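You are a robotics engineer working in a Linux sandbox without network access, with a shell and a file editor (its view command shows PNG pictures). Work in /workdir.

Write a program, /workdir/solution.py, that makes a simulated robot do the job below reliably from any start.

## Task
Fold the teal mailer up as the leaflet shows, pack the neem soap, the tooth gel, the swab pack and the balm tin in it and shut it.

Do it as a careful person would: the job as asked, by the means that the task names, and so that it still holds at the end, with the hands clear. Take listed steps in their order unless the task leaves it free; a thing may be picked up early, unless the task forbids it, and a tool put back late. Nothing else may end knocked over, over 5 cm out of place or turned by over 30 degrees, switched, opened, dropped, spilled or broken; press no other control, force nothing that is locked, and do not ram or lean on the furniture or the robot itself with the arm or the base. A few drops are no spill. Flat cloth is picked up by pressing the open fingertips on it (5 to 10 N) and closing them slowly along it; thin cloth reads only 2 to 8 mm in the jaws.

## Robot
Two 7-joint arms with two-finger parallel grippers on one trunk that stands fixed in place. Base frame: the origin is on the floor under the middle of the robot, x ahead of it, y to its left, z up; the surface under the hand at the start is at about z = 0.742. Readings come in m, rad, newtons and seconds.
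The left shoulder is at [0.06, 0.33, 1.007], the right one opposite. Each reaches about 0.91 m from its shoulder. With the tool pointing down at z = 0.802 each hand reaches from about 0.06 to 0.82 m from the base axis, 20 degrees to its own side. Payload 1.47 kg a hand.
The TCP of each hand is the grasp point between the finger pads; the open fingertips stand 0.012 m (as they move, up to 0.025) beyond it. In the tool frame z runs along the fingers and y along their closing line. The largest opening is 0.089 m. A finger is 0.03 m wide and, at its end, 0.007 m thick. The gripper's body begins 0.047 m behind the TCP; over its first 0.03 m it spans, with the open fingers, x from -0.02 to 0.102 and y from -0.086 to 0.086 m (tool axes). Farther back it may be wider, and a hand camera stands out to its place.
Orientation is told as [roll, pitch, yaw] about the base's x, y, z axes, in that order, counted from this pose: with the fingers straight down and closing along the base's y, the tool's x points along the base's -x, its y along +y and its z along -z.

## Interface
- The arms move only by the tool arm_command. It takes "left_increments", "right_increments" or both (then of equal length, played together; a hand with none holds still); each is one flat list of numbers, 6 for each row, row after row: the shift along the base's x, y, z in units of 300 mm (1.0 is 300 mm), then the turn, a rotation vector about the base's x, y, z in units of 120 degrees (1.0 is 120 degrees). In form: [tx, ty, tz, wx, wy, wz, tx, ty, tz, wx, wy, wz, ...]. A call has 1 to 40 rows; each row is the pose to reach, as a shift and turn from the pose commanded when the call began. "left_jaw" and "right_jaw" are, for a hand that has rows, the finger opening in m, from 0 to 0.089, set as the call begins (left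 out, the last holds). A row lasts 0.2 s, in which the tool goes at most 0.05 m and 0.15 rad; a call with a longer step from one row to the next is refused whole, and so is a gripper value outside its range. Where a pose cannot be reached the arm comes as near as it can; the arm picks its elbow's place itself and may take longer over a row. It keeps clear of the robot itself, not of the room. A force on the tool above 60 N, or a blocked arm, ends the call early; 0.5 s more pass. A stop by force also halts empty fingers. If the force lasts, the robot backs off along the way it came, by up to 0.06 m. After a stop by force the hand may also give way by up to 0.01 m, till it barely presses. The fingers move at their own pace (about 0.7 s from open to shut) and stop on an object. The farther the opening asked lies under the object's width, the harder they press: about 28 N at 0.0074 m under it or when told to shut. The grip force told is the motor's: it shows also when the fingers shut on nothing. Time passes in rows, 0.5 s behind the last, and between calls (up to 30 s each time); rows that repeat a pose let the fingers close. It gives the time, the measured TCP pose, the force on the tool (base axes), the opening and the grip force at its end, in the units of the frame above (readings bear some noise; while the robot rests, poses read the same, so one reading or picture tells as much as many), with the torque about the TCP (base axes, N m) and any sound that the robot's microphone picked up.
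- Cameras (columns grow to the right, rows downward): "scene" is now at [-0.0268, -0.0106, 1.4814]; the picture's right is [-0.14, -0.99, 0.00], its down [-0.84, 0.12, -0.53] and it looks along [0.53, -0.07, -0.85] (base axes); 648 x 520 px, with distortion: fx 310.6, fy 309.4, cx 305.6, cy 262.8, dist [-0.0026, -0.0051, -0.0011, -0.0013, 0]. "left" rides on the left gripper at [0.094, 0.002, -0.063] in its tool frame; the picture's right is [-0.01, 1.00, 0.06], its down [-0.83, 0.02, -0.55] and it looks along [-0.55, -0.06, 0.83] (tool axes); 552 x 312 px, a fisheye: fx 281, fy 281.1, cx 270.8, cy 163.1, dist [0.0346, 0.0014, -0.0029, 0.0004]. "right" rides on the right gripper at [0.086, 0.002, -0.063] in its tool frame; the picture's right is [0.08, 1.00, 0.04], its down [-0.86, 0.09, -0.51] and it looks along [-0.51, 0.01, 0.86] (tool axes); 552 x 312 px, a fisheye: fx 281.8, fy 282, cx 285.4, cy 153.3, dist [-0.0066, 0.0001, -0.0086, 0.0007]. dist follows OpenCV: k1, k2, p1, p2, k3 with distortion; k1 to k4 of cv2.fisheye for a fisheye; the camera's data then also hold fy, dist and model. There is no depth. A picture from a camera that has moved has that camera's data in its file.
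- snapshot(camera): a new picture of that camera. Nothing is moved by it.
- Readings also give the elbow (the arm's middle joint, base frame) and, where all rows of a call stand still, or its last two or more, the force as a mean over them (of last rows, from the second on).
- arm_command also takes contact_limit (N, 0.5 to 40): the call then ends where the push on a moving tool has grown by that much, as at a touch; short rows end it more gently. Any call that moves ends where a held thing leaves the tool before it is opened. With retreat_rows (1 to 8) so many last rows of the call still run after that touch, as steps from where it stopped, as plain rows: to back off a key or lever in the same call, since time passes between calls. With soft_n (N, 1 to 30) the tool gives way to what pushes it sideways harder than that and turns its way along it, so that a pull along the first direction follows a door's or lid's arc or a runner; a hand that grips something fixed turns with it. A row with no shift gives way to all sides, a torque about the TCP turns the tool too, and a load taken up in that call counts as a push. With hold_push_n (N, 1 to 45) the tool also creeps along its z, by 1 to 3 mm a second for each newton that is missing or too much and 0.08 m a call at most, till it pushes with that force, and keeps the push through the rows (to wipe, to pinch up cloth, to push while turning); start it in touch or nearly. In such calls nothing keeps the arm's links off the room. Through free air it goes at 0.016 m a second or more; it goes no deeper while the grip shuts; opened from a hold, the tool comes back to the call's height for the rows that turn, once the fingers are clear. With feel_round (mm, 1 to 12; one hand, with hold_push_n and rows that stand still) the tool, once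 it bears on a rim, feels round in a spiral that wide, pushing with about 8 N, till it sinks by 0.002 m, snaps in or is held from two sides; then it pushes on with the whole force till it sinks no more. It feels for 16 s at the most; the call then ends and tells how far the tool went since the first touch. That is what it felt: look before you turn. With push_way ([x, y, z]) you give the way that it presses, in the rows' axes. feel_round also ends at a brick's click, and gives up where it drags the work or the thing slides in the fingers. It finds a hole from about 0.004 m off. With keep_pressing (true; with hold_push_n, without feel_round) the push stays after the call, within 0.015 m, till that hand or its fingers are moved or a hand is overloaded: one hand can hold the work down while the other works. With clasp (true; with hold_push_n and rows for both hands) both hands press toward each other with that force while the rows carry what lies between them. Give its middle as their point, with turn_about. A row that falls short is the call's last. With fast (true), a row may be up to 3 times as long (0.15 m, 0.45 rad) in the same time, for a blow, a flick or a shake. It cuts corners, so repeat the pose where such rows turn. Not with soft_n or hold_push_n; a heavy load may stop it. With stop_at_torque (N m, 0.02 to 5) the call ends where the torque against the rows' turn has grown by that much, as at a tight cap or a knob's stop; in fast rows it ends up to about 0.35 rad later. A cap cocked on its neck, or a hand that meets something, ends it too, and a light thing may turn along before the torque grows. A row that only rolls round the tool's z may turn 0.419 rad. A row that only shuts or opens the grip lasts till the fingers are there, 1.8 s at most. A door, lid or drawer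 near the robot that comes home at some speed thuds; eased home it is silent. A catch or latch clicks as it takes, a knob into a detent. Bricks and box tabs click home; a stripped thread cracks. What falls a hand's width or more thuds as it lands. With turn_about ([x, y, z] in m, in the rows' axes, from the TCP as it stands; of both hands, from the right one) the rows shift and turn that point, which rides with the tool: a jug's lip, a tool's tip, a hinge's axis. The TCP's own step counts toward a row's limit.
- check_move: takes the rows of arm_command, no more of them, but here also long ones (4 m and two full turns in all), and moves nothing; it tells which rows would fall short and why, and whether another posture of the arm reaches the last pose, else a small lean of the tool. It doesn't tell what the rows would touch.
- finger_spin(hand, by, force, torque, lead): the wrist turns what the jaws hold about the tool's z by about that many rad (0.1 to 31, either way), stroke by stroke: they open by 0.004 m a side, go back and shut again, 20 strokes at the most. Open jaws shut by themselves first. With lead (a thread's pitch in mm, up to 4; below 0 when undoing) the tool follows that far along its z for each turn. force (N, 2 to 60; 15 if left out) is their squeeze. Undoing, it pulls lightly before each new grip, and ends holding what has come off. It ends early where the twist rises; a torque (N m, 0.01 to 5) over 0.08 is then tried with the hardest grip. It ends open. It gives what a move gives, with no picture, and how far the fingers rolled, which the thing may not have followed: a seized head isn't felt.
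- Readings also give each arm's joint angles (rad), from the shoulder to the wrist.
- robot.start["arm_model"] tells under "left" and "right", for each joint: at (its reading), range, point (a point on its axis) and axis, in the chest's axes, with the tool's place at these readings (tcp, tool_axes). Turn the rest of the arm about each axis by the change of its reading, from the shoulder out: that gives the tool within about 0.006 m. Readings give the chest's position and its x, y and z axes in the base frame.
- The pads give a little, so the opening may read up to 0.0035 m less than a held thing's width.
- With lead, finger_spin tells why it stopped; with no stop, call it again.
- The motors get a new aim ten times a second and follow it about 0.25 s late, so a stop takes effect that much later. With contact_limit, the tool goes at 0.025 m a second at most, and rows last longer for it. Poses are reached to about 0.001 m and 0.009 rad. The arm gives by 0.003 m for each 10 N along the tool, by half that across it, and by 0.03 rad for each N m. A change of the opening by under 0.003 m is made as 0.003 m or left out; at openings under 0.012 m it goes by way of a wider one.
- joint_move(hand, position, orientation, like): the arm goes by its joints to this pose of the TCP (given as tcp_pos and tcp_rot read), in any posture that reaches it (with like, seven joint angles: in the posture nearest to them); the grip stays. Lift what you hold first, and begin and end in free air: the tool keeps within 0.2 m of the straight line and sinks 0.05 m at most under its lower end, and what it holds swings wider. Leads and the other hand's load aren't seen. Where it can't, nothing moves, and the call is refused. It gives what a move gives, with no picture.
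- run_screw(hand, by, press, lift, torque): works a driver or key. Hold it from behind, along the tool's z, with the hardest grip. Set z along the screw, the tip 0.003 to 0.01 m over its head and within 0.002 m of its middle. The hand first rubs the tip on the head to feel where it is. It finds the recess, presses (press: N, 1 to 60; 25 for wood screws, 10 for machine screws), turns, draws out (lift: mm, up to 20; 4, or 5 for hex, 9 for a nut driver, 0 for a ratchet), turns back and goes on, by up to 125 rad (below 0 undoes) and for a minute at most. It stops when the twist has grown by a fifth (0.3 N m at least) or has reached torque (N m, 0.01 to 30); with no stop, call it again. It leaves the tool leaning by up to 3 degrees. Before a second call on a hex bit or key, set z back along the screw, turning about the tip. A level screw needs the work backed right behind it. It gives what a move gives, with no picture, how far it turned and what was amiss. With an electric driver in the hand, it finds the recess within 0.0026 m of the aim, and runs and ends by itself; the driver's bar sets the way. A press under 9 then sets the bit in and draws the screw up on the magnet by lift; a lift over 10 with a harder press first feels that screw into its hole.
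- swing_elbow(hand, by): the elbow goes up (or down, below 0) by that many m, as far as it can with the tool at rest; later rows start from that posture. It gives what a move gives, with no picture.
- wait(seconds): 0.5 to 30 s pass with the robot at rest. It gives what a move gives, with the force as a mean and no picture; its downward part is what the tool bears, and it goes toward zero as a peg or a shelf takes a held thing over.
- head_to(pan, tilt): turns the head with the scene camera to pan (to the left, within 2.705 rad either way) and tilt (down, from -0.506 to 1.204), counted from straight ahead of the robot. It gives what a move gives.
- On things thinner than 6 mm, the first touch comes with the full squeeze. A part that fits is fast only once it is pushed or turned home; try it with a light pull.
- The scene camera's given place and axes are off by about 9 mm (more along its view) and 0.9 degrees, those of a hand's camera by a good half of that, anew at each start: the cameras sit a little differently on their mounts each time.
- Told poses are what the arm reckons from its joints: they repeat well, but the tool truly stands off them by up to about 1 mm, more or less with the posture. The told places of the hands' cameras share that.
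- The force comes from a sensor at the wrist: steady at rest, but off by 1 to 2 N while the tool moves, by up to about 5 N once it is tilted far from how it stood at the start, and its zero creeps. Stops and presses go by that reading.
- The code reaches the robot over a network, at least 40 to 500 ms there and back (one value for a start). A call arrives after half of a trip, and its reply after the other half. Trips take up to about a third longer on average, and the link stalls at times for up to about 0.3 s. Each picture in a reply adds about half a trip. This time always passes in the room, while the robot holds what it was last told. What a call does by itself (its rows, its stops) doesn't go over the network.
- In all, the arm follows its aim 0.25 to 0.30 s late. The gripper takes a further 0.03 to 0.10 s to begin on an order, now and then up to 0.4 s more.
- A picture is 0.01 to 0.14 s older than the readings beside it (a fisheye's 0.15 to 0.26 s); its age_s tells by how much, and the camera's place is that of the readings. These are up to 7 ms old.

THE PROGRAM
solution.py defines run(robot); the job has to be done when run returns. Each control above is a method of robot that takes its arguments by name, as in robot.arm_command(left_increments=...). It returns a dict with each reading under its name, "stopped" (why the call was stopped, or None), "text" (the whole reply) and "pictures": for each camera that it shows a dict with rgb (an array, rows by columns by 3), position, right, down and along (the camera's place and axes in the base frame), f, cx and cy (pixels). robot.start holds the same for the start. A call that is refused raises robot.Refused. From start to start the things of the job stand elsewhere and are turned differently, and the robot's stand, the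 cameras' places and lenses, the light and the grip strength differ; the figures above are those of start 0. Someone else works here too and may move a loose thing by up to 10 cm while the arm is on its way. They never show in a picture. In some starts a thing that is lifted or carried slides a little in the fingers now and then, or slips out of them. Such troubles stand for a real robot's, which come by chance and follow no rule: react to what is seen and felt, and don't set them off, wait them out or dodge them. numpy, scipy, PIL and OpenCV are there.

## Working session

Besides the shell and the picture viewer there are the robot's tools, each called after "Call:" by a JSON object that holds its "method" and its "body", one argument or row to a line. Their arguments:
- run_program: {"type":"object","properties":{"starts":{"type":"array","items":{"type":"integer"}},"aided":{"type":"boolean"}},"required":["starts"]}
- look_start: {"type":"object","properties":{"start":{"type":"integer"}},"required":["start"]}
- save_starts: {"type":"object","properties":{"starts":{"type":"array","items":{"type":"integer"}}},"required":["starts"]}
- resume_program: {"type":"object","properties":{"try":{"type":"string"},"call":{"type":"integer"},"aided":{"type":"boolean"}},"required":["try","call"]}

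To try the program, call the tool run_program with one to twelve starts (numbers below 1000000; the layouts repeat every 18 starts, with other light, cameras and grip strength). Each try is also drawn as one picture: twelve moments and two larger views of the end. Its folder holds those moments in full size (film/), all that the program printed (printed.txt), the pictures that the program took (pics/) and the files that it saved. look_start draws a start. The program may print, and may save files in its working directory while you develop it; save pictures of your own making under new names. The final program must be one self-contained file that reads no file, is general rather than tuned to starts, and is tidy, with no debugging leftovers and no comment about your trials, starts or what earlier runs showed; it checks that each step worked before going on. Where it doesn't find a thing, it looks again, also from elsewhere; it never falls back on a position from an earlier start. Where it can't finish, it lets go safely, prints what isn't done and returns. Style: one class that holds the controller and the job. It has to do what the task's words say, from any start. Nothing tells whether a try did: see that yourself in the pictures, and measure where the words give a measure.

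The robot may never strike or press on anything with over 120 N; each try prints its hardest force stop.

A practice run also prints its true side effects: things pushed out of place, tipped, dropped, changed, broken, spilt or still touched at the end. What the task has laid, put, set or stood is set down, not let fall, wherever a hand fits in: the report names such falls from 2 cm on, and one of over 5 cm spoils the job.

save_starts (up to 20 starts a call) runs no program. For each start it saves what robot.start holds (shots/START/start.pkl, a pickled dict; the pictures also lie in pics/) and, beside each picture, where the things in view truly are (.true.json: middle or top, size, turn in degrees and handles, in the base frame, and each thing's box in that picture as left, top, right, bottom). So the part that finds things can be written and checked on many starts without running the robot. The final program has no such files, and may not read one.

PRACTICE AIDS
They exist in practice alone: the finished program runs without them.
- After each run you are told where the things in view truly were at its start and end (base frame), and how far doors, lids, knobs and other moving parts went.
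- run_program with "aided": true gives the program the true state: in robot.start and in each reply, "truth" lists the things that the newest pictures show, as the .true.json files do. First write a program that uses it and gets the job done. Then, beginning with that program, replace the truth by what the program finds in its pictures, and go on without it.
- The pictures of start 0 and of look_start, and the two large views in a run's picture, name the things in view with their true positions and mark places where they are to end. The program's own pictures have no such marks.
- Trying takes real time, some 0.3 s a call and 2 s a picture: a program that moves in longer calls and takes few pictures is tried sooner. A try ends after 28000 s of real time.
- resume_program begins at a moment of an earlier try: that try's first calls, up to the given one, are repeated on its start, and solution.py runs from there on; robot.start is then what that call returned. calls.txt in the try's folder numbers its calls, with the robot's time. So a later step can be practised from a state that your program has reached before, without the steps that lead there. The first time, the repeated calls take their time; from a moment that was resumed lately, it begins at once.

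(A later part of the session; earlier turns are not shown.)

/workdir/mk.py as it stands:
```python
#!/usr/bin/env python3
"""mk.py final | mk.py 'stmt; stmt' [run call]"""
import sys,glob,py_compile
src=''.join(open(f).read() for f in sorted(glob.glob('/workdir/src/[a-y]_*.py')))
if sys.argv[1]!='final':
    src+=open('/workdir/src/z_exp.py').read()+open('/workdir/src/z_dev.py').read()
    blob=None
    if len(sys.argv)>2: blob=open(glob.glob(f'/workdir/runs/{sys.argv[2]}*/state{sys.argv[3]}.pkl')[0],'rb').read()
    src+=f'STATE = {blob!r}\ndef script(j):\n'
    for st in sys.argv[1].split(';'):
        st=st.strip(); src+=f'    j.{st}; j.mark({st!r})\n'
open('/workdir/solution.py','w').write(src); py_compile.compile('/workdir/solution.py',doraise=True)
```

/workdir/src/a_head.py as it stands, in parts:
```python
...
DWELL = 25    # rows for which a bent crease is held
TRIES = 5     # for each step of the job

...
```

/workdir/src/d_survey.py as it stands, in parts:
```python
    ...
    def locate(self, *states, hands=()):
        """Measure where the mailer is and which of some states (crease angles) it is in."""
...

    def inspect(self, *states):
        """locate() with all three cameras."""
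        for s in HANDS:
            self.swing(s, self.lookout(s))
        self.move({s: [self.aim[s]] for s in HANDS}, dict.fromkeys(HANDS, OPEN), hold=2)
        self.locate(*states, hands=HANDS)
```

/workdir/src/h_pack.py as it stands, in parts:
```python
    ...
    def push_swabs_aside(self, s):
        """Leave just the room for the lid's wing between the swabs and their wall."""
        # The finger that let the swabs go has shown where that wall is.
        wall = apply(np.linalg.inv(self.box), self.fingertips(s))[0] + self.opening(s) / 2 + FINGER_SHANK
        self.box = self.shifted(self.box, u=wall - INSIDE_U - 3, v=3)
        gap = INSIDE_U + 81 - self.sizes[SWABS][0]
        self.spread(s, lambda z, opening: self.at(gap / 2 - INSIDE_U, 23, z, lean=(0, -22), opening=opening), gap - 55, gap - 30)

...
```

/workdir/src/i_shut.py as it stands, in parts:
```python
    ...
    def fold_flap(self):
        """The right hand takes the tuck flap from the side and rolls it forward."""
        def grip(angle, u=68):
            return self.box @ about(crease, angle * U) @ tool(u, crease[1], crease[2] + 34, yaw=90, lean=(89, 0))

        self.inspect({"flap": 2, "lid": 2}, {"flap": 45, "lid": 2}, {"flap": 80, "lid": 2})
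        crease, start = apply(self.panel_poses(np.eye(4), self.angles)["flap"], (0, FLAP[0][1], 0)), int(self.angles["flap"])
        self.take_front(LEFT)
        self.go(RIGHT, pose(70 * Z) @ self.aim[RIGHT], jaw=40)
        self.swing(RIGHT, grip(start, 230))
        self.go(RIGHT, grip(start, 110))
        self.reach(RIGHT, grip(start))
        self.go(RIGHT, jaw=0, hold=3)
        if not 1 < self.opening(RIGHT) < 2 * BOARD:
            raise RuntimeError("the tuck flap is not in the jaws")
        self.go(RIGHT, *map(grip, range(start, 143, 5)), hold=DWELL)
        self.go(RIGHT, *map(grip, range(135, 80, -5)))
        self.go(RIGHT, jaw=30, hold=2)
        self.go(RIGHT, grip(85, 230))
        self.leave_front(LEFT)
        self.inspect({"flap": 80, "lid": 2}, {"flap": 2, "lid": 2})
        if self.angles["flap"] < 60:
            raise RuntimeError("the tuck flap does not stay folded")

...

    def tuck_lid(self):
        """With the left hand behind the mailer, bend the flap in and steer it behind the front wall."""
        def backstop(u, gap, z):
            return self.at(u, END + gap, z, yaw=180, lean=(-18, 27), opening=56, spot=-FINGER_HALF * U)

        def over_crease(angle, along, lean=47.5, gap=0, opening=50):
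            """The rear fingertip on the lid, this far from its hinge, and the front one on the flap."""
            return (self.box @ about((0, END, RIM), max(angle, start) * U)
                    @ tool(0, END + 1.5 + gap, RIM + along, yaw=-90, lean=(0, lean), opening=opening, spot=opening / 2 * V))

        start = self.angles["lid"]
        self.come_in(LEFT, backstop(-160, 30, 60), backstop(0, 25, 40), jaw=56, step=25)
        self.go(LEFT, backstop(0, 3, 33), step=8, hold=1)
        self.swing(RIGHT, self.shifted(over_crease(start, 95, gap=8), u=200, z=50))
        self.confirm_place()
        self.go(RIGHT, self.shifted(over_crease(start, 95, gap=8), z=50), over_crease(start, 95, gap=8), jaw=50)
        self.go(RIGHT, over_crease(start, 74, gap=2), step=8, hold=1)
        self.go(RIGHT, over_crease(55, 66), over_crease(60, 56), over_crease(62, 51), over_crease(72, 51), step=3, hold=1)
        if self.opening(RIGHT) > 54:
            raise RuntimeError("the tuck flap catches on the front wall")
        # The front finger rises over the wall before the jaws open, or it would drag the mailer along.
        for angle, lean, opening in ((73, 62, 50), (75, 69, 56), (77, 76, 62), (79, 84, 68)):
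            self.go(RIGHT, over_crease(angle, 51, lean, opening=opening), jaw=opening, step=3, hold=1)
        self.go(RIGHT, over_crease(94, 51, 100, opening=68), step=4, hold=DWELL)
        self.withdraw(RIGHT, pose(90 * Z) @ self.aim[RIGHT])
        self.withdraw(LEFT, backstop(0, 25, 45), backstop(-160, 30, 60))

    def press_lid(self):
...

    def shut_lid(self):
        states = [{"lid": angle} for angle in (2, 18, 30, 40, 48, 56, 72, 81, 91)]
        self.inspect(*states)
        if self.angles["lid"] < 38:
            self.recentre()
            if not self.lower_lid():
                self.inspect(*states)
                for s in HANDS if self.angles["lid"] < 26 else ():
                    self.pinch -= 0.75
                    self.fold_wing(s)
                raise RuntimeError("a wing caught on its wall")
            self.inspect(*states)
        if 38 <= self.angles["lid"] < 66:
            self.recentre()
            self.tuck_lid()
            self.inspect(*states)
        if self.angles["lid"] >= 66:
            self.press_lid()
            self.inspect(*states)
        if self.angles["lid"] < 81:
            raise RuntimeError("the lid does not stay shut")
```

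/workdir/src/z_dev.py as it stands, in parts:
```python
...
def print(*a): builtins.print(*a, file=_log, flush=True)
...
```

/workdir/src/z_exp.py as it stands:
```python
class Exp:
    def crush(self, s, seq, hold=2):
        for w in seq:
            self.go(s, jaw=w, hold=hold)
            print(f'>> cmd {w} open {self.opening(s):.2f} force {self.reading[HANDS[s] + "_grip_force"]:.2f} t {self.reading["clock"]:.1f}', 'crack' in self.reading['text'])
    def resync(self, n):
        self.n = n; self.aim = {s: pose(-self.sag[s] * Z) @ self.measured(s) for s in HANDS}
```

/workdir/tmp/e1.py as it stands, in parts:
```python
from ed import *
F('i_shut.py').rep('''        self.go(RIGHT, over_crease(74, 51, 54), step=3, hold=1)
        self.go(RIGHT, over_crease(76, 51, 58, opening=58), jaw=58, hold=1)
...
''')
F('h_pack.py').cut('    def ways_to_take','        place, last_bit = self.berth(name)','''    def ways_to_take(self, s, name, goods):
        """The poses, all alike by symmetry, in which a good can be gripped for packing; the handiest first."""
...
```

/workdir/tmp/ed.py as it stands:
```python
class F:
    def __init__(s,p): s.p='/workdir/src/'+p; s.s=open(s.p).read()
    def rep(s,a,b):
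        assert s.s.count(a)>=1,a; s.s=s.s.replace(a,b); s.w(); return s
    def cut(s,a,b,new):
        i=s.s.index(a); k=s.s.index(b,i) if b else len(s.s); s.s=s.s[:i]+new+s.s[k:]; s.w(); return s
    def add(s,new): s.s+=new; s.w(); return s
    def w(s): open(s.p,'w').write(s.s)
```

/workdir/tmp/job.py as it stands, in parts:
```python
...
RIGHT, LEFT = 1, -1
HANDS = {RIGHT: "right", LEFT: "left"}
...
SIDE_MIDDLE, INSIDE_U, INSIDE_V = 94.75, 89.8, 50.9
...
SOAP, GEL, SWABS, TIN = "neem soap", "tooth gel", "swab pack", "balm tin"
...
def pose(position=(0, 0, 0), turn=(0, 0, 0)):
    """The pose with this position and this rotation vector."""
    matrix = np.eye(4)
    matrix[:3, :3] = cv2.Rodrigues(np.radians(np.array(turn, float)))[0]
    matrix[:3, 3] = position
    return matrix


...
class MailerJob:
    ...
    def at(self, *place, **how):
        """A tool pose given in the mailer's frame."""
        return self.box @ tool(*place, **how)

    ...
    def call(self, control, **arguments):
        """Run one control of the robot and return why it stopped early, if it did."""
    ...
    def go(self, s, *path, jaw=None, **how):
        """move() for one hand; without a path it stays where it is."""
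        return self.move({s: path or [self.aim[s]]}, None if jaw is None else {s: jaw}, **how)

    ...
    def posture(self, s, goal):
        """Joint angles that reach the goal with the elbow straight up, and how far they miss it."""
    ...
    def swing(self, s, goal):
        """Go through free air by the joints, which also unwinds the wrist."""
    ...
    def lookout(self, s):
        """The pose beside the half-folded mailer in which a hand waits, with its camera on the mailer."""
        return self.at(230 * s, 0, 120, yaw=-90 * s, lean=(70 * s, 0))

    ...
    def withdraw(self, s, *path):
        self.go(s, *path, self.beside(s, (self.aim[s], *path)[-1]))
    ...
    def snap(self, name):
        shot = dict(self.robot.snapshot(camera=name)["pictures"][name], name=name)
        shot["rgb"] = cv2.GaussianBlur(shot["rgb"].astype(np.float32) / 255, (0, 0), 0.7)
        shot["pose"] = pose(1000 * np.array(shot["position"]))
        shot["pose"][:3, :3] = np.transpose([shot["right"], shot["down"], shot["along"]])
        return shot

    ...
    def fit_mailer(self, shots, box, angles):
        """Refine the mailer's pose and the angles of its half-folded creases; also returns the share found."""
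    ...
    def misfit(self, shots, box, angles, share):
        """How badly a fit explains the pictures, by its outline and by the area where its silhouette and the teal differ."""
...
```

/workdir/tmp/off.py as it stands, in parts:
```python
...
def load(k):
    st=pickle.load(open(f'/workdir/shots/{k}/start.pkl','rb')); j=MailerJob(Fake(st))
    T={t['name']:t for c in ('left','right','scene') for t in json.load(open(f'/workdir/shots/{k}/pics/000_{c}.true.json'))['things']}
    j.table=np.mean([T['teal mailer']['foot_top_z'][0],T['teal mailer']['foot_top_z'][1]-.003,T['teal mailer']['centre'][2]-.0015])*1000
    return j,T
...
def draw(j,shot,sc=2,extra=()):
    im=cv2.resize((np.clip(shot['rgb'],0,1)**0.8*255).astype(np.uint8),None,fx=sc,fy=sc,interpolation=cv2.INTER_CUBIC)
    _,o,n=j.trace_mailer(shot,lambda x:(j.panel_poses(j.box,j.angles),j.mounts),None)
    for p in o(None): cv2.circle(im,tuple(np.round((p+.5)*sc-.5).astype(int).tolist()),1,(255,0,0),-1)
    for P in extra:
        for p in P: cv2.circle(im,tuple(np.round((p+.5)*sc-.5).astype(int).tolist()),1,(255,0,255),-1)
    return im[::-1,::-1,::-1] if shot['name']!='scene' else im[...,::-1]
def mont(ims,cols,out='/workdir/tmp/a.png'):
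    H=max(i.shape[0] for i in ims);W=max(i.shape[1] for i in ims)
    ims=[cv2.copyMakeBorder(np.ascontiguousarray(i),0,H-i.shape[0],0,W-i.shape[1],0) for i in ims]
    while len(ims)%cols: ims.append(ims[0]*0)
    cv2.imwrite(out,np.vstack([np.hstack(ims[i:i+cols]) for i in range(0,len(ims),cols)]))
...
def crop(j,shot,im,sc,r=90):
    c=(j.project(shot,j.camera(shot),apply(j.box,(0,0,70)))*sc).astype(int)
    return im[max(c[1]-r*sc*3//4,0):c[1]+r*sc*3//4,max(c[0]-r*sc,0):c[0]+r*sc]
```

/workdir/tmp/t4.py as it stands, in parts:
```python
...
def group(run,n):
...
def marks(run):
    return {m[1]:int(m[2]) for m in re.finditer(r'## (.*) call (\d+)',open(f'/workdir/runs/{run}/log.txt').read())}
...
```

```bash
cd /workdir/tmp && cat t4.py | head -40; for k in 4 9 10 17 12 26; do grep -E "locate.*\[90, [0-9]+\]" ../runs/067_start$k/log.txt | tail -4 | cut -c1-150; echo; done
```

```text
from off import *
import re
NM={'front wall':'front','back wall':'back','lid':'lid','tuck flap':'flap'}
def truth_angles(T):
    o={}
    for t in T or []:
        if 'now' in t:
            n=t['name'][12:]
            if n in NM: o[NM[n]]=t['now']
            else:
                s,n=n.split(' ',1); s=1 if s=='right' else -1
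                o[{'outer wall':'outer','wall top':'top','inner wall':'inner','lid wing':'wing'}.get(n,n),s]=t['now']
    return o
def group(run,n):
    "all shots of the locate that ended at call n"
    fs=[]
    for k in (n,n-1,n-2):
        g=glob.glob(f'/workdir/runs/{run}/s{k:03d}_*')
        fs=g+fs
        if 'scene' in g[0]: break
    pics={};T={};TT=[]
    for f in fs:
        d=pickle.load(open(f,'rb')); pics[d['name']]=d['pic']; T.update(truth_angles(d['truth'])); TT+=d['truth'] or []
    j=MailerJob.__new__(MailerJob); j.__dict__.update(d['state']); j.robot=Fake({'pictures':pics})
    m=[t for t in TT if t['name']=='teal mailer']
    tb=pose((*(np.array(m[0]['centre'][:2])*1000),j.table),m[0]['yaw']*Z) if m else None
    return j,[s for s in HANDS if HANDS[s] in pics],T,tb
def marks(run):
    return {m[1]:int(m[2]) for m in re.finditer(r'## (.*) call (\d+)',open(f'/workdir/runs/{run}/log.txt').read())}
if __name__=='__main__':
  for run in sorted(os.path.basename(d) for d in glob.glob('/workdir/runs/061*')):
    n0=marks(run)['fold_back']
    for n in (n0,n0+2):
        j,hands,T,tb=group(run,n); shots=[j.snap(c) for c in j.robot.pics]
        keys=['front','back',('front ear',1),('back ear',1)]
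        o=f'{run} {n} true {[round(T.get(k,-999)) for k in keys]}'
        for fw in (85,70):
            a={**j.angles,'front':fw,'back':92,**{('back ear',s):-33 for s in HANDS},**{('front ear',s):-6 for s in HANDS}}
            t=time.time(); b,a,sh=j.fit_mailer(shots,j.box,a); t=time.time()-t
            o+=f' | {[round(a[k]) for k in keys]} {sh:.2f} {j.misfit(shots,b,a,sh):.2f} {(b-tb)[0,3]:.1f}'
  locate 589 [473.8  -1.3] 2.4 50/53/64/68/83/83/83/73/72/83 err [-0.2 -0.3] -0.6 [90, 55] 
  locate 601 [473.9  -1.3] 2.3 51/53/64/65/81/82/82/76/75/83 err [-0.1 -0.3] -0.7 [90, 55] 
  locate 622 [473.7  -1. ] 3.5 50/51/62/62/61/67/76/76/76/95 err [ 0.7 -0. ] -0.5 [90, 85] 
  locate 636 [476.1  -0.7] 3.2 52/52/59/60/65/64/76/76/76/90  [90, 84] 

  locate 597 [471.6  -0.5] 2.2 46/46/59/64/64/60/70/68/68/88  [90, 73] 
  locate 610 [473.1  -0.4] 2.1 48/48/60/60/60/62/72/70/70/89  [90, 74] 
  locate 622 [473.   -0.5] 2.1 46/45/61/62/62/61/75/74/70/89  [90, 74] 
  locate 636 [474.6  -0.3] 2.0 47/46/60/59/60/61/66/69/69/86  [90, 84] 

  locate 665 [469.   -3.5] 2.3 44/46/62/62/63/64/74/80/72/92  [90, 73] 
  locate 679 [470.8  -3.6] 2.5 45/47/63/63/63/73/74/83/73/92  [90, 73] 
  locate 691 [470.6  -3.4] 2.6 44/47/63/63/63/64/82/82/70/92  [90, 73] 
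  locate 705 [472.7  -3.5] 2.5 44/46/62/62/62/74/74/73/72/90  [90, 73] 

  locate 670 [479.7  -1.3] 2.0 49/52/64/67/67/65/78/84/81/93  [90, 74] 
  locate 684 [481.7  -0.6] 1.9 47/49/64/67/67/63/73/84/73/96  [90, 74] 
  locate 696 [481.7  -0.6] 2.1 48/51/63/66/65/64/75/75/83/94  [90, 74] 
  locate 709 [483.2  -0.9] 1.9 46/48/62/66/65/65/73/83/70/93  [90, 74] 

  locate 565 [471.8  -2.2] 0.4 78/75/70/86 err [ 0.8 -0.2] 0.4 [90, 89] M[0,-1,2]y-0t0 
  locate 586 [476.2  -2.3] 0.5 48/49/67/87/87/87/63/68/69/16/26/22/28/25/26/26/29/39/76 err [ 0.2 -0.3] 0.5 [90, 48] M[0,0,2]y-1t0 
  locate 607 [476.6  -1.9] 1.2 52/53/57/57/58/60/85/85/85/89  [90, 86] 
  locate 621 [476.9  -1.7] 1.2 53/53/58/59/62/61/85/85/86/86  [90, 87] 

  locate 533 [468.7  -1.8] 0.4 79/75/71/87 err [0.7 0.2] 0.4 [90, 88] M[0,-1,2]y-0t0 
  locate 554 [472.9  -1.6] 0.7 45/42/64/86/86/86/61/66/66/13/15/24/10/9/9/9/11/37/81 err [-0.1  0.4] -0.3 [90, 48] M[0,0,2]y0t0 
  locate 575 [472.6  -1.7] 1.7 51/52/55/55/55/57/86/86/86/86  [90, 87] 
  locate 589 [473.2  -1.3] 1.7 51/50/55/55/55/58/86/85/86/84  [90, 87] 
```

```bash
cd /workdir/tmp && cat > t9.py <<'EOF'
from t4 import *
ims=[]
for run,n in (('067_start4',636),('067_start9',636),('067_start12',621),('067_start26',589),('067_start1',584),('067_start11',597),('067_start17',709)):
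    j,hands,T,tb=group(run,n); shots=[j.snap(c) for c in j.robot.pics]
    o=f'{run} true {T.get("lid")} {T.get("flap")} have {j.angles["flap"]:.0f}'
    for lid,flap in ((56,81),(72,101),(81,96),(91,88)):
        a={**j.angles,'lid':lid,'flap':flap,('wing',1):90,('wing',-1):90}
        b,a,sh=j.fit_mailer(shots,j.box,a)
        b,a,sh=j.fit_mailer(shots,b,a)
        o+=f' | {a["lid"]:.0f} {a["flap"]:.0f} {sh:.2f} {j.misfit(shots,b,a,sh):.3f}'
        if abs(lid-T.get('lid',0))<4: j.box,j.angles=b,a
    print(o)
    if run in('067_start4','067_start12'): ims+=[draw(j,s,1) if s['name']!='scene' else cv2.resize(crop(j,s,draw(j,s,3),3,60),(416,312)) for s in shots]
mont(ims,3)
EOF
python3 t9.py
```

```text
067_start4 true 71.9 100.8 have 79 | 57 81 0.63 -0.084 | 74 104 0.78 -0.279 | 74 93 0.76 -0.252 | 85 78 0.76 -0.248
067_start9 true 72.1 100.8 have 78 | 57 81 0.61 -0.157 | 73 102 0.79 -0.403 | 73 101 0.80 -0.408 | 73 92 0.76 -0.366
067_start12 true 91.0 None have 81 | 63 92 0.60 -0.181 | 86 102 0.86 -0.514 | 86 96 0.87 -0.517 | 86 80 0.88 -0.527
067_start26 true 91.1 88.4 have 80 | 69 99 0.70 -0.049 | 86 102 0.84 -0.225 | 86 96 0.84 -0.229 | 86 80 0.86 -0.247
067_start1 true 86.5 92.9 have 77 | 57 82 0.56 -0.100 | 83 104 0.77 -0.416 | 84 98 0.77 -0.418 | 85 78 0.75 -0.386
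067_start11 true 91.5 88.0 have 80 | 66 102 0.66 -0.264 | 86 103 0.85 -0.495 | 87 95 0.85 -0.491 | 87 79 0.81 -0.460
067_start17 true 71.5 100.9 have 77 | 57 82 0.64 -0.222 | 74 114 0.84 -0.473 | 74 105 0.87 -0.506 | 74 93 0.84 -0.477
```

View /workdir/tmp/a.png

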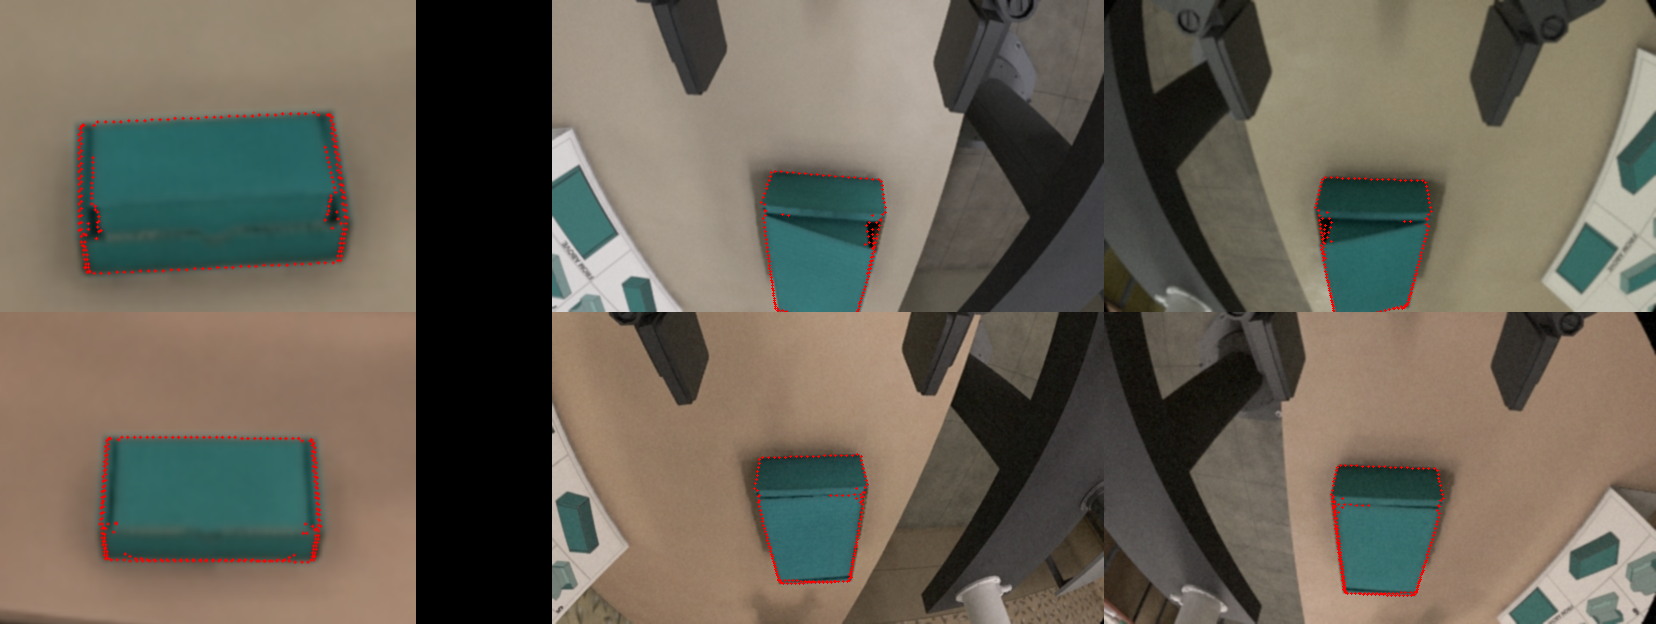

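```bash
cd /workdir/tmp
cat > e2.py <<'EOF'
from ed import *
F('i_shut.py').rep('''        """The right hand takes the tuck flap from the side and rolls it forward."""''','''        """The right hand takes the tuck flap from the side and rolls it forward.

        It is not overbent: its spring against the front wall is what keeps the lid shut.
        """''').rep('''{"flap": 45, "lid": 2}, {"flap": 80, "lid": 2})''','''{"flap": 30, "lid": 2}, {"flap": 60, "lid": 2})''').rep('range(start, 143, 5)','range(start, 106, 5)').rep('range(135, 80, -5)','range(95, 55, -5)').rep('grip(85, 230)','grip(60, 230)').rep('self.inspect({"flap": 80, "lid": 2}, {"flap": 2','self.inspect({"flap": 60, "lid": 2}, {"flap": 2').rep('self.angles["flap"] < 60','self.angles["flap"] < 45').rep('''        self.withdraw(RIGHT, pose(90 * Z) @ self.aim[RIGHT])
''','''        self.ease_off_lid()
''').rep('''    def tuck_lid(self):''','''    def ease_off_lid(self):
        """A lid that is let go suddenly jumps open."""
        self.go(RIGHT, pose(28 * Z) @ self.aim[RIGHT], step=1)
        self.withdraw(RIGHT, pose(62 * Z) @ self.aim[RIGHT])

    def tuck_lid(self):''').rep('''            self.press_lid()
            self.inspect(*states)
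''','''            self.press_lid()
            self.inspect(*states, view=self.side_view)
''').rep('''        states = [{"lid": angle} for angle in (2, 18, 30, 40, 48, 56, 72, 81, 91)]
''','''        states = [{"lid": angle, "flap": 62} for angle in (2, 18, 30, 40, 48, 56)]
        states += [{"lid": 72, "flap": 101}, {"lid": 81, "flap": 96}, {"lid": 91, "flap": 88}]
''').rep('''    def shut_lid(self):''','''    def side_view(self, s):
        """The pose in which a hand's camera hangs low and sees the lid in profile."""
        return self.at(210 * s, 0, 115, yaw=90 * s, lean=(50 * s, 0))

    def shut_lid(self):''')
F('d_survey.py').rep('''    def inspect(self, *states):
        """locate() with all three cameras."""
        for s in HANDS:
            self.swing(s, self.lookout(s))''','''    def inspect(self, *states, view=None):
        """locate() with all three cameras."""
        for s in HANDS:
            self.swing(s, (view or self.lookout)(s))''')
F('z_exp.py').add('''    def pause(self, n=3):
        for _ in range(n): self.call("wait", seconds=10)
''')
EOF
python3 e2.py; cat > t8.py <<'EOF'
from off import *
j,T=load(1)
for x in (380,435,470,520,570):
  for y in (-50,0,50):
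    j.box=pose((x,y,j.table),-90*Z); print(x,y,[j.posture(s,j.side_view(s)) for s in HANDS])
EOF
python3 t8.py; cd ..; grep "^##" runs/067_start13/log.txt
```

```text
380 -50 [(array([-0.35, -0.1 ,  0.  ,  2.59,  0.88,  1.21,  0.66]), np.float64(0.003992306713321647)), (array([-0.01, -0.17,  0.  ,  2.68,  1.1 ,  1.03,  0.76]), np.float64(0.19146788215969812))]
380 0 [(array([-0.19, -0.15,  0.  ,  2.65,  0.99,  1.13,  0.71]), np.float64(0.034420631423947703)), (array([-0.18, -0.15,  0.  ,  2.65,  0.99,  1.13,  0.71]), np.float64(0.03517918454512115))]
380 50 [(array([-0.01, -0.17,  0.  ,  2.68,  1.1 ,  1.03,  0.76]), np.float64(0.18862043978924825)), (array([-0.35, -0.1 ,  0.  ,  2.59,  0.88,  1.21,  0.66]), np.float64(0.004107944851154098))]
435 -50 [(array([-0.3 ,  0.05,  0.  ,  2.42,  0.9 ,  1.2 ,  0.69]), np.float64(0.006211136659419383)), (array([-0.01,  0.  ,  0.  ,  2.49,  1.1 ,  1.04,  0.78]), np.float64(0.0010465140289232498))]
435 0 [(array([-0.16,  0.02,  0.  ,  2.47,  1.  ,  1.12,  0.74]), np.float64(0.0023020053541355947)), (array([-0.16,  0.02,  0.  ,  2.47,  1.  ,  1.12,  0.74]), np.float64(0.0022792313076038994))]
435 50 [(array([-0.01,  0.  ,  0.  ,  2.49,  1.1 ,  1.04,  0.78]), np.float64(0.0010457879436350267)), (array([-0.3 ,  0.05,  0.  ,  2.42,  0.9 ,  1.2 ,  0.69]), np.float64(0.006350308950713744))]
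470 -50 [(array([-0.27,  0.15,  0.  ,  2.3 ,  0.91,  1.2 ,  0.72]), np.float64(0.007272420692533413)), (array([-0.01,  0.1 ,  0.  ,  2.37,  1.08,  1.05,  0.8 ]), np.float64(0.0007896679354436283))]
470 0 [(array([-0.15,  0.11,  0.  ,  2.35,  1.  ,  1.13,  0.76]), np.float64(0.0014517205663118551)), (array([-0.14,  0.11,  0.  ,  2.35,  1.  ,  1.13,  0.76]), np.float64(0.0014387778906433293))]
470 50 [(array([-0.01,  0.1 ,  0.  ,  2.37,  1.08,  1.05,  0.8 ]), np.float64(0.0007896613422245851)), (array([-0.27,  0.15,  0.  ,  2.3 ,  0.91,  1.2 ,  0.72]), np.float64(0.0074130327633800085))]
520 -50 [(array([-0.25,  0.28,  0.  ,  2.12,  0.91,  1.22,  0.77]), np.float64(0.0018346491319959186)), (array([-0.01,  0.24,  0.  ,  2.19,  1.06,  1.07,  0.84]), np.float64(0.36425689920321486))]
520 0 [(array([-0.13,  0.25,  0.  ,  2.17,  0.99,  1.14,  0.81]), np.float64(0.03746955436081868)), (array([-0.13,  0.25,  0.  ,  2.17,  0.99,  1.14,  0.81]), np.float64(0.03793941203387957))]
520 50 [(array([-0.01,  0.24,  0.  ,  2.19,  1.06,  1.07,  0.84]), np.float64(0.36403343778327885)), (array([-0.25,  0.28,  0.  ,  2.12,  0.91,  1.22,  0.77]), np.float64(0.0018167679580006174))]
570 -50 [(array([-0.23,  0.41,  0.  ,  1.93,  0.91,  1.24,  0.83]), np.float64(0.0007764488969635728)), (array([-0.02,  0.38,  0.  ,  1.99,  1.03,  1.1 ,  0.9 ]), np.float64(0.2653931340106368))]
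570 0 [(array([-0.12,  0.39,  0.  ,  1.97,  0.97,  1.17,  0.86]), np.float64(0.037035787609275804)), (array([-0.12,  0.39,  0.  ,  1.97,  0.97,  1.17,  0.86]), np.float64(0.037431129231447674))]
570 50 [(array([-0.02,  0.38,  0.  ,  1.99,  1.03,  1.1 ,  0.9 ]), np.float64(0.2645164862432949)), (array([-0.23,  0.41,  0.  ,  1.93,  0.91,  1.24,  0.83]), np.float64(0.0007695318452895105))]
## survey call 33 t=54
## fold_front call 132 t=215
## lift_lid call 157 t=260
## fold_back call 190 t=315
## fold_ears 1 call 214 t=375
## fold_ears -1 call 238 t=436
## fold_side -1 call 281 t=521
## fold_side 1 call 320 t=590
## pack swab pack call 366 t=658
## pack neem soap call 403 t=716
## pack balm tin call 428 t=755
## pack tooth gel call 457 t=801
## fold_flap call 489 t=858
## fold_wing 1 call 518 t=904
## fold_wing -1 call 547 t=950
## shut_lid call 740 t=1323
## part() call 740 t=1323
## end call 740 t=1323
```

```bash
cd /workdir && sed -i 's/^TRIES = 5 /TRIES = 2 /' src/a_head.py && ./mk.py 'part(12,16); pause()' 067_start13 457 && sed -i 's/^TRIES = 2 /TRIES = 5 /' src/a_head.py
```

```text
(no output)
```

Call:
{"method": "resume_program", "body": {
  "try": "067_start13",
  "call": 457,
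  "aided": true
}}

```text
start 13: the program ran to its end; ended at 1136 s after 168 calls; force stops 0; side effects: none; picture: runs/068_start13/film.png
truly, at the start (base frame, m): teal mailer middle [0.48, -0.024, 0.735], turned -108.0 degrees; neem soap middle [0.618, -0.244, 0.743], turned 148.0 degrees; teal mailer inside top [0.484, -0.026, 0.736], turned -108.0 degrees; tooth gel middle [0.555, -0.364, 0.743], turned -101.0 degrees; swab pack middle [0.497, 0.342, 0.742], turned -28.0 degrees; balm tin middle [0.385, 0.348, 0.743], turned -64.0 degrees; teal mailer right inner wall middle [0.424, -0.194, 0.735], turned to 0.0 degrees (shut 90.0, open 0.0); teal mailer right wall top middle [0.433, -0.168, 0.735], turned to 0.0 degrees (shut 90.0, open 0.0); teal mailer right outer wall middle [0.442, -0.141, 0.735], turned to 0.0 degrees (shut 90.0, open 0.0); teal mailer right back ear middle [0.515, -0.16, 0.735], turned to 0.0 degrees (shut 90.0, open 0.0); teal mailer right front ear middle [0.371, -0.112, 0.735], turned to -0.0 degrees (shut 90.0, open 0.0); teal mailer right lid wing middle [0.593, -0.172, 0.735], turned to 0.0 degrees (shut 90.0, open 0.0); teal mailer back wall middle [0.553, -0.049, 0.735], turned to -0.0 degrees (shut 90.0, open 0.0); teal mailer left front ear middle [0.445, 0.111, 0.735], turned to -0.0 degrees (shut 90.0, open 0.0); teal mailer front wall middle [0.407, 0.0, 0.735], turned to 0.0 degrees (shut 90.0, open 0.0); teal mailer lid middle [0.625, -0.072, 0.735], turned to -0.0 degrees (shut 90.0, open 0.0)
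truly, at the end (base frame, m): teal mailer inside top [0.473, -0.003, 0.736], turned -87.0 degrees; balm tin middle [0.458, -0.055, 0.746], turned -165.0 degrees; teal mailer right wall top middle [0.475, -0.098, 0.784], turned to 91.6 degrees (shut 90.0, open 0.0); teal mailer left wall top middle [0.464, 0.092, 0.784], turned to 89.3 degrees (shut 90.0, open 0.0); teal mailer right outer wall middle [0.475, -0.101, 0.76], turned to 89.4 degrees (shut 90.0, open 0.0); teal mailer left outer wall middle [0.464, 0.096, 0.76], turned to 89.4 degrees (shut 90.0, open 0.0); teal mailer right lid wing middle [0.472, -0.09, 0.771], turned to 90.5 degrees (shut 90.0, open 0.0); teal mailer left lid wing middle [0.463, 0.084, 0.771], turned to 90.5 degrees (shut 90.0, open 0.0); teal mailer right inner wall middle [0.474, -0.094, 0.76], turned to 87.5 degrees (shut 90.0, open 0.0); teal mailer left inner wall middle [0.464, 0.089, 0.76], turned to 89.8 degrees (shut 90.0, open 0.0)
truly, parts that move: teal mailer right inner wall turns from 90 (shut) to 0 (open) degrees: 0 at the start, 0 to 109 on the way, 87.5 at the end; teal mailer right wall top turns from 90 (shut) to 0 (open) degrees: 0 at the start, 0 to 98.4 on the way, 91.6 at the end; teal mailer right outer wall turns from 90 (shut) to 0 (open) degrees: 0 at the start, 0 to 90.5 on the way, 89.4 at the end; teal mailer right back ear turns from 90 (shut) to 0 (open) degrees: 0 at the start, -27.5 to 155.5 on the way, 89.4 at the end; teal mailer right front ear turns from 90 (shut) to 0 (open) degrees: -0 at the start, -20.9 to 151.7 on the way, 89.4 at the end; teal mailer right lid wing turns from 90 (shut) to 0 (open) degrees: 0 at the start, 0 to 152.4 on the way, 90.5 at the end; teal mailer back wall turns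 from 90 (shut) to 0 (open) degrees: -0 at the start, -0 to 148.9 on the way, 90.9 at the end; teal mailer left front ear turns from 90 (shut) to 0 (open) degrees: -0 at the start, -20.9 to 152.1 on the way, 89.4 at the end
```

```bash
cd /workdir && ./lx 068_start13 457 700 150 | grep -vE "inspect|over_lid|take_front|leave_front|fold_wing [RLj]"
```

```text
  locate 463 [470.2   3] 1.0 err [ 2.2 -0] -0.0 [90, 1, 0] 
  locate 466 [470.1   3] 0.8 87/88 err [ 2.1 -0] -0.2 [90] 
  locate 470 [471.5   2] 1.5 66/66 err [ 1.5 -1] 0.5 [90] 
472 fold_flap R[227,3,190]w40 
473 fold_flap joint R[230,52,186]w40 
474 fold_flap R[110,53,186]w40 
475 fold_flap R[68,52,186]w40 
476 fold_flap R[67,52,186]w3g25 
477 fold_flap R[67,19,143]F[-2,-2,0]w3g25 TUCK=104
478 fold_flap R[67,19,143]w3g25 
479 fold_flap R[67,23,169]w3g25 TUCK=60
480 fold_flap R[67,23,169]w30 
481 fold_flap R[229,22,169]w30 
  locate 489 [470.7   0] -0.5 err [ 1.7 -0] 0.5 [90, 56, 0] 
## fold_flap call 489 t=857
  locate 492 [470.7   0] -0.4 89 err [ 1.7 -0] 0.6 [90] 
  locate 496 [472.   -0] -0.4 69 err [ 1.  -1] 0.6 [90] 
  locate 518 [470.7  -0] 0.1 err [ 1.7 -0] 0.1 [90, 90] 
## fold_wing 1 call 518 t=902
  locate 521 [470.8  -0] -0.3 88 err [ 1.8 -0] -0.3 [90] 
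  locate 525 [471.9   0] -0.6 68/68 err [1.9 0] -0.6 [90] 
  locate 547 [470.9  -1] 0.4 err [ 1.9 -0] 0.4 [90, 90] 
## fold_wing -1 call 547 t=947
  locate 553 [471.   -1] 0.4 err [ 2.  -0] 0.4 [90, -1, 57] 
  locate 556 [471.   -1] 0.4 85/85 err [ 2.  -0] 0.4 [90] 
558 lower_lid R[0,50,175]w40 
559 lower_lid R[-1,50,154]F[1,-1,6]w40 TUCK=86
560 lower_lid R[0,-50,68]F[0,-1,2]w40 BW=92 LID=79 TUCK=60
561 lower_lid R[0,-49,68]F[0,-1,2]w40 
562 lower_lid R[0,-0,137]w40 LID=46
563 lower_lid R[200,-25,180]w40 
  locate 568 [474.4  -2] 0.5 err [ 1.4 -0] 0.5 [90, 48, 60] 
569 tuck_lid joint L[-233,5,129]w88 
570 tuck_lid L[1,91,33]w56 
571 tuck_lid L[1,68,26]w56 
572 tuck_lid joint R[200,-37,181]w88 
  locate 573 [474.6  -2] 0.4 81 err [ 1.6 -0] 0.4 [90] 
574 tuck_lid R[-1,-37,121]w50 
575 tuck_lid R[-0,-25,102]F[1,-2,1]w50g1 TUCK=73
576 tuck_lid R[-0,-19,58]F[1,-3,3]w50g1 LID=72 TUCK=112
577 tuck_lid R[-1,-19,66]F[2,-4,7]w52g4 LID=66 TUCK=106
578 tuck_lid R[-0,-23,63]F[1,-1,3]w56 M[0,-2,1]y2t0 LID=72 TUCK=100
579 tuck_lid R[-0,-27,64]F[1,0,3]w62 LID=74
580 tuck_lid R[0,-30,65]F[1,0,3]w68 LID=76
581 tuck_lid R[0,-31,54]F[0,0,4]w70g1 M[0,-10,1]y3t0 LID=84 TUCK=95
582 ease_off_lid R[-0,-32,80]w68 M[1,-4,1]y3t0 
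583 ease_off_lid R[230,0,124]w68 
584 tuck_lid L[-231,0,122]w56 
  locate 590 [471.4  -3. ] 2.8  [90, 85, 80] 
  locate 593 [471.4  -3] 2.9 87  [90] 
595 press_lid R[-0,-25,116]w40 
596 press_lid R[-1,-25,60]F[0,0,3]w40  STOP force on the tool change
597 press_lid R[0,-26,59]F[0,0,3]w40 
LETGO the lid does not go down all the way ['shut_lid:1404', 'press_lid:1379']
598 release R[-0,-26,60]w54 
599 let_go R[-0,-26,191]w54 
600 release L[-241,13,124]w88 
601 let_go L[-326,17,194]w88 
602 let_go joint R[388,-150,237]w54 
603 let_go joint L[-409,-111,247]w88 
the lid does not go down all the way; trying again
  locate 609 [470.3   3. ] 2.3  [90, 85, 96] 
  locate 612 [470.    2] 2.2 85  [90] 
614 press_lid R[-0,-26,115]w40 
615 press_lid R[-1,-25,59]F[0,0,4]w40  STOP force on the tool change
616 press_lid R[-0,-26,59]F[0,0,3]w40 
LETGO the lid does not go down all the way ['shut_lid:1404', 'press_lid:1379']
617 release R[-0,-26,60]w54 
618 let_go R[0,-26,191]w54 
619 release L[-235,-1,124]w88 
620 let_go L[-319,-3,195]w88 
621 let_go joint R[397,-146,237]w54 
622 let_go joint L[-401,-115,247]w88 
## shut_lid call 622 t=1104
Stopped: the lid does not go down all the way.  Not done: shutting the lid.
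## part(12,16) call 622 t=1104
623 pause wait 
624 pause wait 
625 pause wait 
## pause() call 625 t=1136
## end call 625 t=1136
```

```bash
cd /workdir && G=1 ./lx 067_start13 345 460 170 | grep -E "(swab|neem|toot|balm)\[|size err|##" | cut -c1-170 | tail -42; G=1 ./lx 068_start13 457 700 200 | grep -oE "^[0-9]+ [a-z_]+|(swab|neem|toot|balm)\[[^ ]*" | grep -B1 "\[" | tr '\n' ' '
```

```text
  good 350 swab pack err [ 0.8 -1.3  1] 0.4 t0 size err [ 0.8 -0.   1. ] share 0.86
351 stow L[34,18,72]w73g2 swab[34,27,73]y0t0 
352 stow L[34,19,35]w73g2 swab[34,27,36]y0t0 
353 stow L[41,29,36]w73g3 swab[40,34,37]y0t0 
354 stow L[41,29,10]w73g1 M[4,3,1]y0t0 swab[37,33,11]y0t0 
360 spread L[-41,23,10]w67 M[-5,-1,1]y0t0 swab[48,33,11]y0t0 
  good 365 swab pack err [ 1.7 -0.2  1. ] 0.2 t0 size err [ 0.8 -0.   1. ] share 0.93
## pack swab pack call 366 t=658
  good 372 neem soap err [17.3  8.8  1. ] -34.3 t0 size err [3.1 1.4 0. ] share 0.33
  good 375 neem soap err [ 0.8 -2.2  1. ] 0.4 t0 size err [ 0.4 -0.2  0. ] share 0.89
  good 378 neem soap err [-0.3 -1.9  1. ] 0.8 t0 size err [-0.9 -1.   0. ] share 0.97
  good 387 neem soap err [2.6 1.  1] 0.5 t0 size err [1.  0.1 0. ] share 0.94
388 stow R[-37,-3,77]w64g17 neem[-37,9,74]y-1t0 
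389 stow R[-36,-2,40]w64g17 neem[-36,9,37]y-1t0 
390 stow R[-44,-3,40]w64g18 neem[-44,8,37]y-1t0 
391 stow R[-45,-3,15]w64g17 neem[-44,9,12]y-1t0 
396 spread R[-44,-22,11]w24 neem[-43,24,12]y2t0 
397 spread R[-44,-19,10]w32 neem[-43,31,12]y1t0 
  good 402 neem soap err [1.3 0.2 1. ] -0.6 t0 size err [1.  0.1 0. ] share 0.98
  good 402 swab pack err [ 2.2 -3.1  1. ] -0.0 t0 size err [ 0.8 -0.   1. ] share 1.00
## pack neem soap call 403 t=716
  good 409 balm tin err [ 1.5  1.6 -0. ] 78.1 t0 size err [-0.6 -0.6 -1. ] share 0.87
  good 418 balm tin err [ 2.9 -0.1  0] 78.1 t0 size err [ 0.  0. -1.] share 0.70
419 stow L[46,-15,71]w46g17 balm[46,-15,74]y-78t0 
420 stow L[46,-15,34]w46g18 balm[46,-15,37]y-78t0 
421 stow L[50,-15,34]w46g18 balm[51,-15,37]y-78t0 
422 stow L[51,-15,10]w46g17 balm[51,-15,12]y-78t0 
  good 427 neem soap err [1.1 1.5 1. ] -0.2 t0 size err [1.  0.1 0. ] share 0.96
  good 427 swab pack err [ 1.6 -0.3  1. ] 0.1 t0 size err [ 0.8 -0.   1. ] share 0.96
  good 427 balm tin err [ 3.9 -0.6 -0. ] -56.2 t0 size err [-0. -0. -1.] share 0.83
## pack balm tin call 428 t=755
  good 434 tooth gel err [ 2.  -1.8  1. ] -0.1 t0 size err [-2.1 -1.2  1. ] share 1.00
  good 447 tooth gel err [-1.7 -2.1  2] -5.1 t0 size err [3.  0.3 1. ] share 0.57
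448 stow R[-33,-19,73]w27g2 toot[-32,-18,74]y0t0 
449 stow R[-32,-19,36]w27g3 toot[-32,-18,37]y0t0 
450 stow R[-32,-23,36]w27g3 toot[-32,-22,37]y0t0 
451 stow R[-33,-23,12]w27g2 toot[-32,-23,12]y0t0 
  good 456 neem soap err [ 1.5 -0.1  1. ] 0.0 t0 size err [1.  0.1 0. ] share 1.00
  good 456 tooth gel err [ 1.6 -1.6  1. ] -0.2 t0 size err [3.  0.3 1. ] share 0.83
  good 456 swab pack err [ 1.7 -2.8  1. ] 0.4 t0 size err [ 0.8 -0.   1. ] share 1.00
  good 456 balm tin err [ 0.3 -2.3 -0. ] 31.5 t0 size err [ 0.  0. -1.] share 0.85
## pack tooth gel call 457 t=801
458 inspect neem[-43,32,12]y0t0 toot[-32,-22,12]y0t0 swab[48,34,11]y0t0 balm[51,-15,12]y-78t0 
```

```bash
cd /workdir/tmp && cat > t10.py <<'EOF'
from t4 import *
for run in sorted(os.path.basename(d) for p in sys.argv[1:] for d in glob.glob(f'/workdir/runs/{p}*')):
    m=marks(run)
    if 'pack tooth gel' not in m: continue
    n=m['pack tooth gel']; T={}
    for f in sorted(glob.glob(f'/workdir/runs/{run}/s[0-9]*_*.pkl')):
        if n-2<=int(os.path.basename(f)[1:4])<=n+6:
            for t in pickle.load(open(f,'rb'))['truth'] or []: T[t['name']]=t
    try:
        M=T['teal mailer']; tb=pose(np.array(M['centre'])*1000,M['yaw']*Z); o=f'{run:12s}'
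        for g in (SWABS,SOAP,TIN,GEL):
            t=T[g]; L=np.linalg.inv(tb)@pose(np.array(t['centre'])*1000,t['yaw']*Z); sz=np.array(t['size'])*1000
            h=(sz[:2] if g==TIN else abs(L[:2,:3])@sz)/2
            o+=f' | {g[:4]} u{L[0,3]-h[0]:4.0f}{L[0,3]+h[0]:4.0f} v{L[1,3]-h[1]:4.0f}{L[1,3]+h[1]:4.0f}'
        print(o,[round(T[f'teal mailer {s} inner wall']['now']) for s in ('left','right') if f'teal mailer {s} inner wall' in T])
    except KeyError as e: print(run,'no',e)
EOF
python3 t10.py 066 067
```

```text
066_start0   | swab u   8  81 v  16  50 | neem u -74 -10 v  12  52 | balm u  24  73 v -38  11 | toot u -77  10 v -35  -9 [87, 87]
066_start1   | swab u   8  80 v  17  51 | neem u -75  -1 v   1  49 | balm u  24  72 v -38  10 | toot u -79   7 v -34  -8 [91, 88]
066_start10  | swab u   3  82 v  14  51 | neem u -74 -11 v   9  49 | balm u  26  73 v -41   6 | toot u -81  13 v -37  -9 [87, 87]
066_start13  | swab u   9  82 v  16  51 | neem u -74 -10 v  11  51 | balm u  28  74 v -39   7 | toot u -82   9 v -37 -10 [89, 87]
066_start14  | swab u   2  76 v  14  50 | neem u -76  -8 v   7  51 | balm u  26  74 v -38   8 | toot u -75  17 v -38 -10 [87, 87]
066_start15  | swab u  11  82 v  13  47 | neem u -75  -8 v   8  49 | balm u  22  73 v -41  10 | toot u -82  16 v -37  -8 [86, 87]
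066_start16  | swab u   4  81 v  13  49 | neem u -74  -9 v  11  51 | balm u  28  73 v -39   6 | toot u -76  18 v -36  -8 [87, 87]
066_start17  | swab u   4  81 v  14  50 | neem u -73  -4 v   6  50 | balm u  24  74 v -42   8 | toot u -75  20 v -35  -6 [91, 87]
066_start3   | swab u  -1  81 v  12  51 | neem u -73  -3 v   7  51 | balm u  25  73 v -43   5 | toot u -79  10 v -36 -10 [87, 87]
066_start4   | swab u   5  83 v  12  50 | neem u -75  -9 v   8  50 | balm u  25  73 v -42   6 | toot u -76  24 v -38  -8 [89, 87]
067_start1   | swab u  12  84 v  14  48 | neem u -74   1 v   0  49 | balm u  25  72 v -38   9 | toot u -79   8 v -36  -7 [88, 87]
067_start10  | swab u   4  82 v  13  50 | neem u -73  -9 v   9  51 | balm u  26  74 v -42   4 | toot u -79  15 v -38  -8 [87, 88]
067_start11  | swab u  -0  80 v  13  51 | neem u -75  -5 v   9  52 | balm u  27  72 v -41   4 | toot u -78   8 v -36 -10 [87, 86]
067_start12  | swab u  11  82 v  13  48 | neem u -74  -8 v   9  50 | balm u  22  74 v -41  11 | toot u -79  18 v -36  -8 [87, 87]
067_start13  | swab u  11  84 v  17  52 | neem u -75 -11 v  12  52 | balm u  28  74 v -38   8 | toot u -78  13 v -36  -9 [90, 88]
067_start16  | swab u   3  81 v  13  51 | neem u -74 -10 v  10  50 | balm u  28  72 v -38   6 | toot u -77  17 v -37  -9 [87, 87]
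067_start17  | swab u   6  83 v  14  51 | neem u -73  -4 v   6  49 | balm u  24  74 v -41   9 | toot u -79  18 v -37  -4 [87, 87]
067_start20  | swab u  11  82 v  15  50 | neem u -75  -9 v  10  51 | balm u  27  73 v -39   7 | toot u -79  16 v -36  -8 [89, 88]
067_start26  | swab u   3  82 v  12  50 | neem u -73  -2 v   4  49 | balm u  28  73 v -42   3 | toot u -79  13 v -38 -11 [87, 87]
067_start4   | swab u   7  84 v  13  50 | neem u -77  -8 v   4  49 | balm u  24  72 v -43   5 | toot u -79  22 v -36  -5 [87, 87]
067_start7   | swab u   5  82 v  12  50 | neem u -72  -6 v  10  51 | balm u  24  74 v -43   7 | toot u -79   8 v -38 -11 [86, 86]
067_start9   | swab u  12  83 v  15  49 | neem u -75  -8 v   9  50 | balm u  26  74 v -39   9 | toot u -78  15 v -37  -8 [87, 88]
```

```bash
cd /workdir && for k in 1 9 10; do r=067_start$k; n=$(grep -B1 -m1 LETGO runs/$r/log.txt | head -1 | cut -d' ' -f1); echo == $r $n; ./lx $r $((n-34)) $((n+10)) 130 | grep -E "good|pick|LETGO" | tail -7; done
```

```text
== 067_start1 69
  good 41 tooth gel err [ 3.9  0.  -0] 0.3 t0 size err [ 1.   0.2 -1. ] share 0.99
42 pick R[209,131,34]w39 
43 pick R[209,131,8]w39 
LETGO the jaws did not take the tooth gel ['fold_front:928', 'slide_to_brink:873', 'make_room:821', 'park:806', 'pick:738', 'squee
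  good 78 balm tin err [-1.8  0.6  0] -17.7 t0 size err [-0.3 -0.3  1. ] share 0.91
79 pick L[-199,146,34]w61 
== 067_start9 47
  good 41 neem soap err [-1.5  2.4 -0] 0.2 t0 size err [-0.1  0.3  0. ] share 1.00
42 pick L[-315,116,35]w55 
43 pick L[-315,115,10]w55 
LETGO the jaws did not take the neem soap ['fold_front:928', 'slide_to_brink:873', 'make_room:821', 'park:806', 'pick:738', 'squee
  good 56 neem soap err [-1.7  2.1 -0] -0.0 t0 size err [0.1 0.5 0. ] share 1.00
57 pick L[-289,184,35]w55 
== 067_start10 43
  good 41 neem soap err [1.  0.6 0] 0.1 t0 size err [2.5 1.5 1. ] share 0.94
42 pick L[-239,64,37]w80 
43 pick L[-239,66,18]F[1,-1,2]w80  STOP force on the tool changed 
LETGO the left hand met something on its way ['fold_front:928', 'slide_to_brink:873', 'make_room:821', 'park:806', 'pick:737', 're
  good 52 neem soap err [0.8 0.6 0] 0.1 t0 size err [2.3 1.3 1. ] share 0.93
53 pick L[-232,125,37]w79 
```

```bash
cd /workdir/tmp && cat > e3.py <<'EOF'
from ed import *
F('h_pack.py').rep('''        """Leave just the room for the lid's wing between the swabs and their wall."""''','''        """Push the swabs out of the soap's half, but leave room for the lid's wing between them and their wall."""''').rep('''gap = INSIDE_U + 81 - self.sizes[SWABS][0]''','''gap = INSIDE_U + min(78 - self.sizes[SWABS][0], 2)''')
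EOF
python3 e3.py; cd ..; ./mk.py 'part(); pause()'
```

```text
(no output)
```

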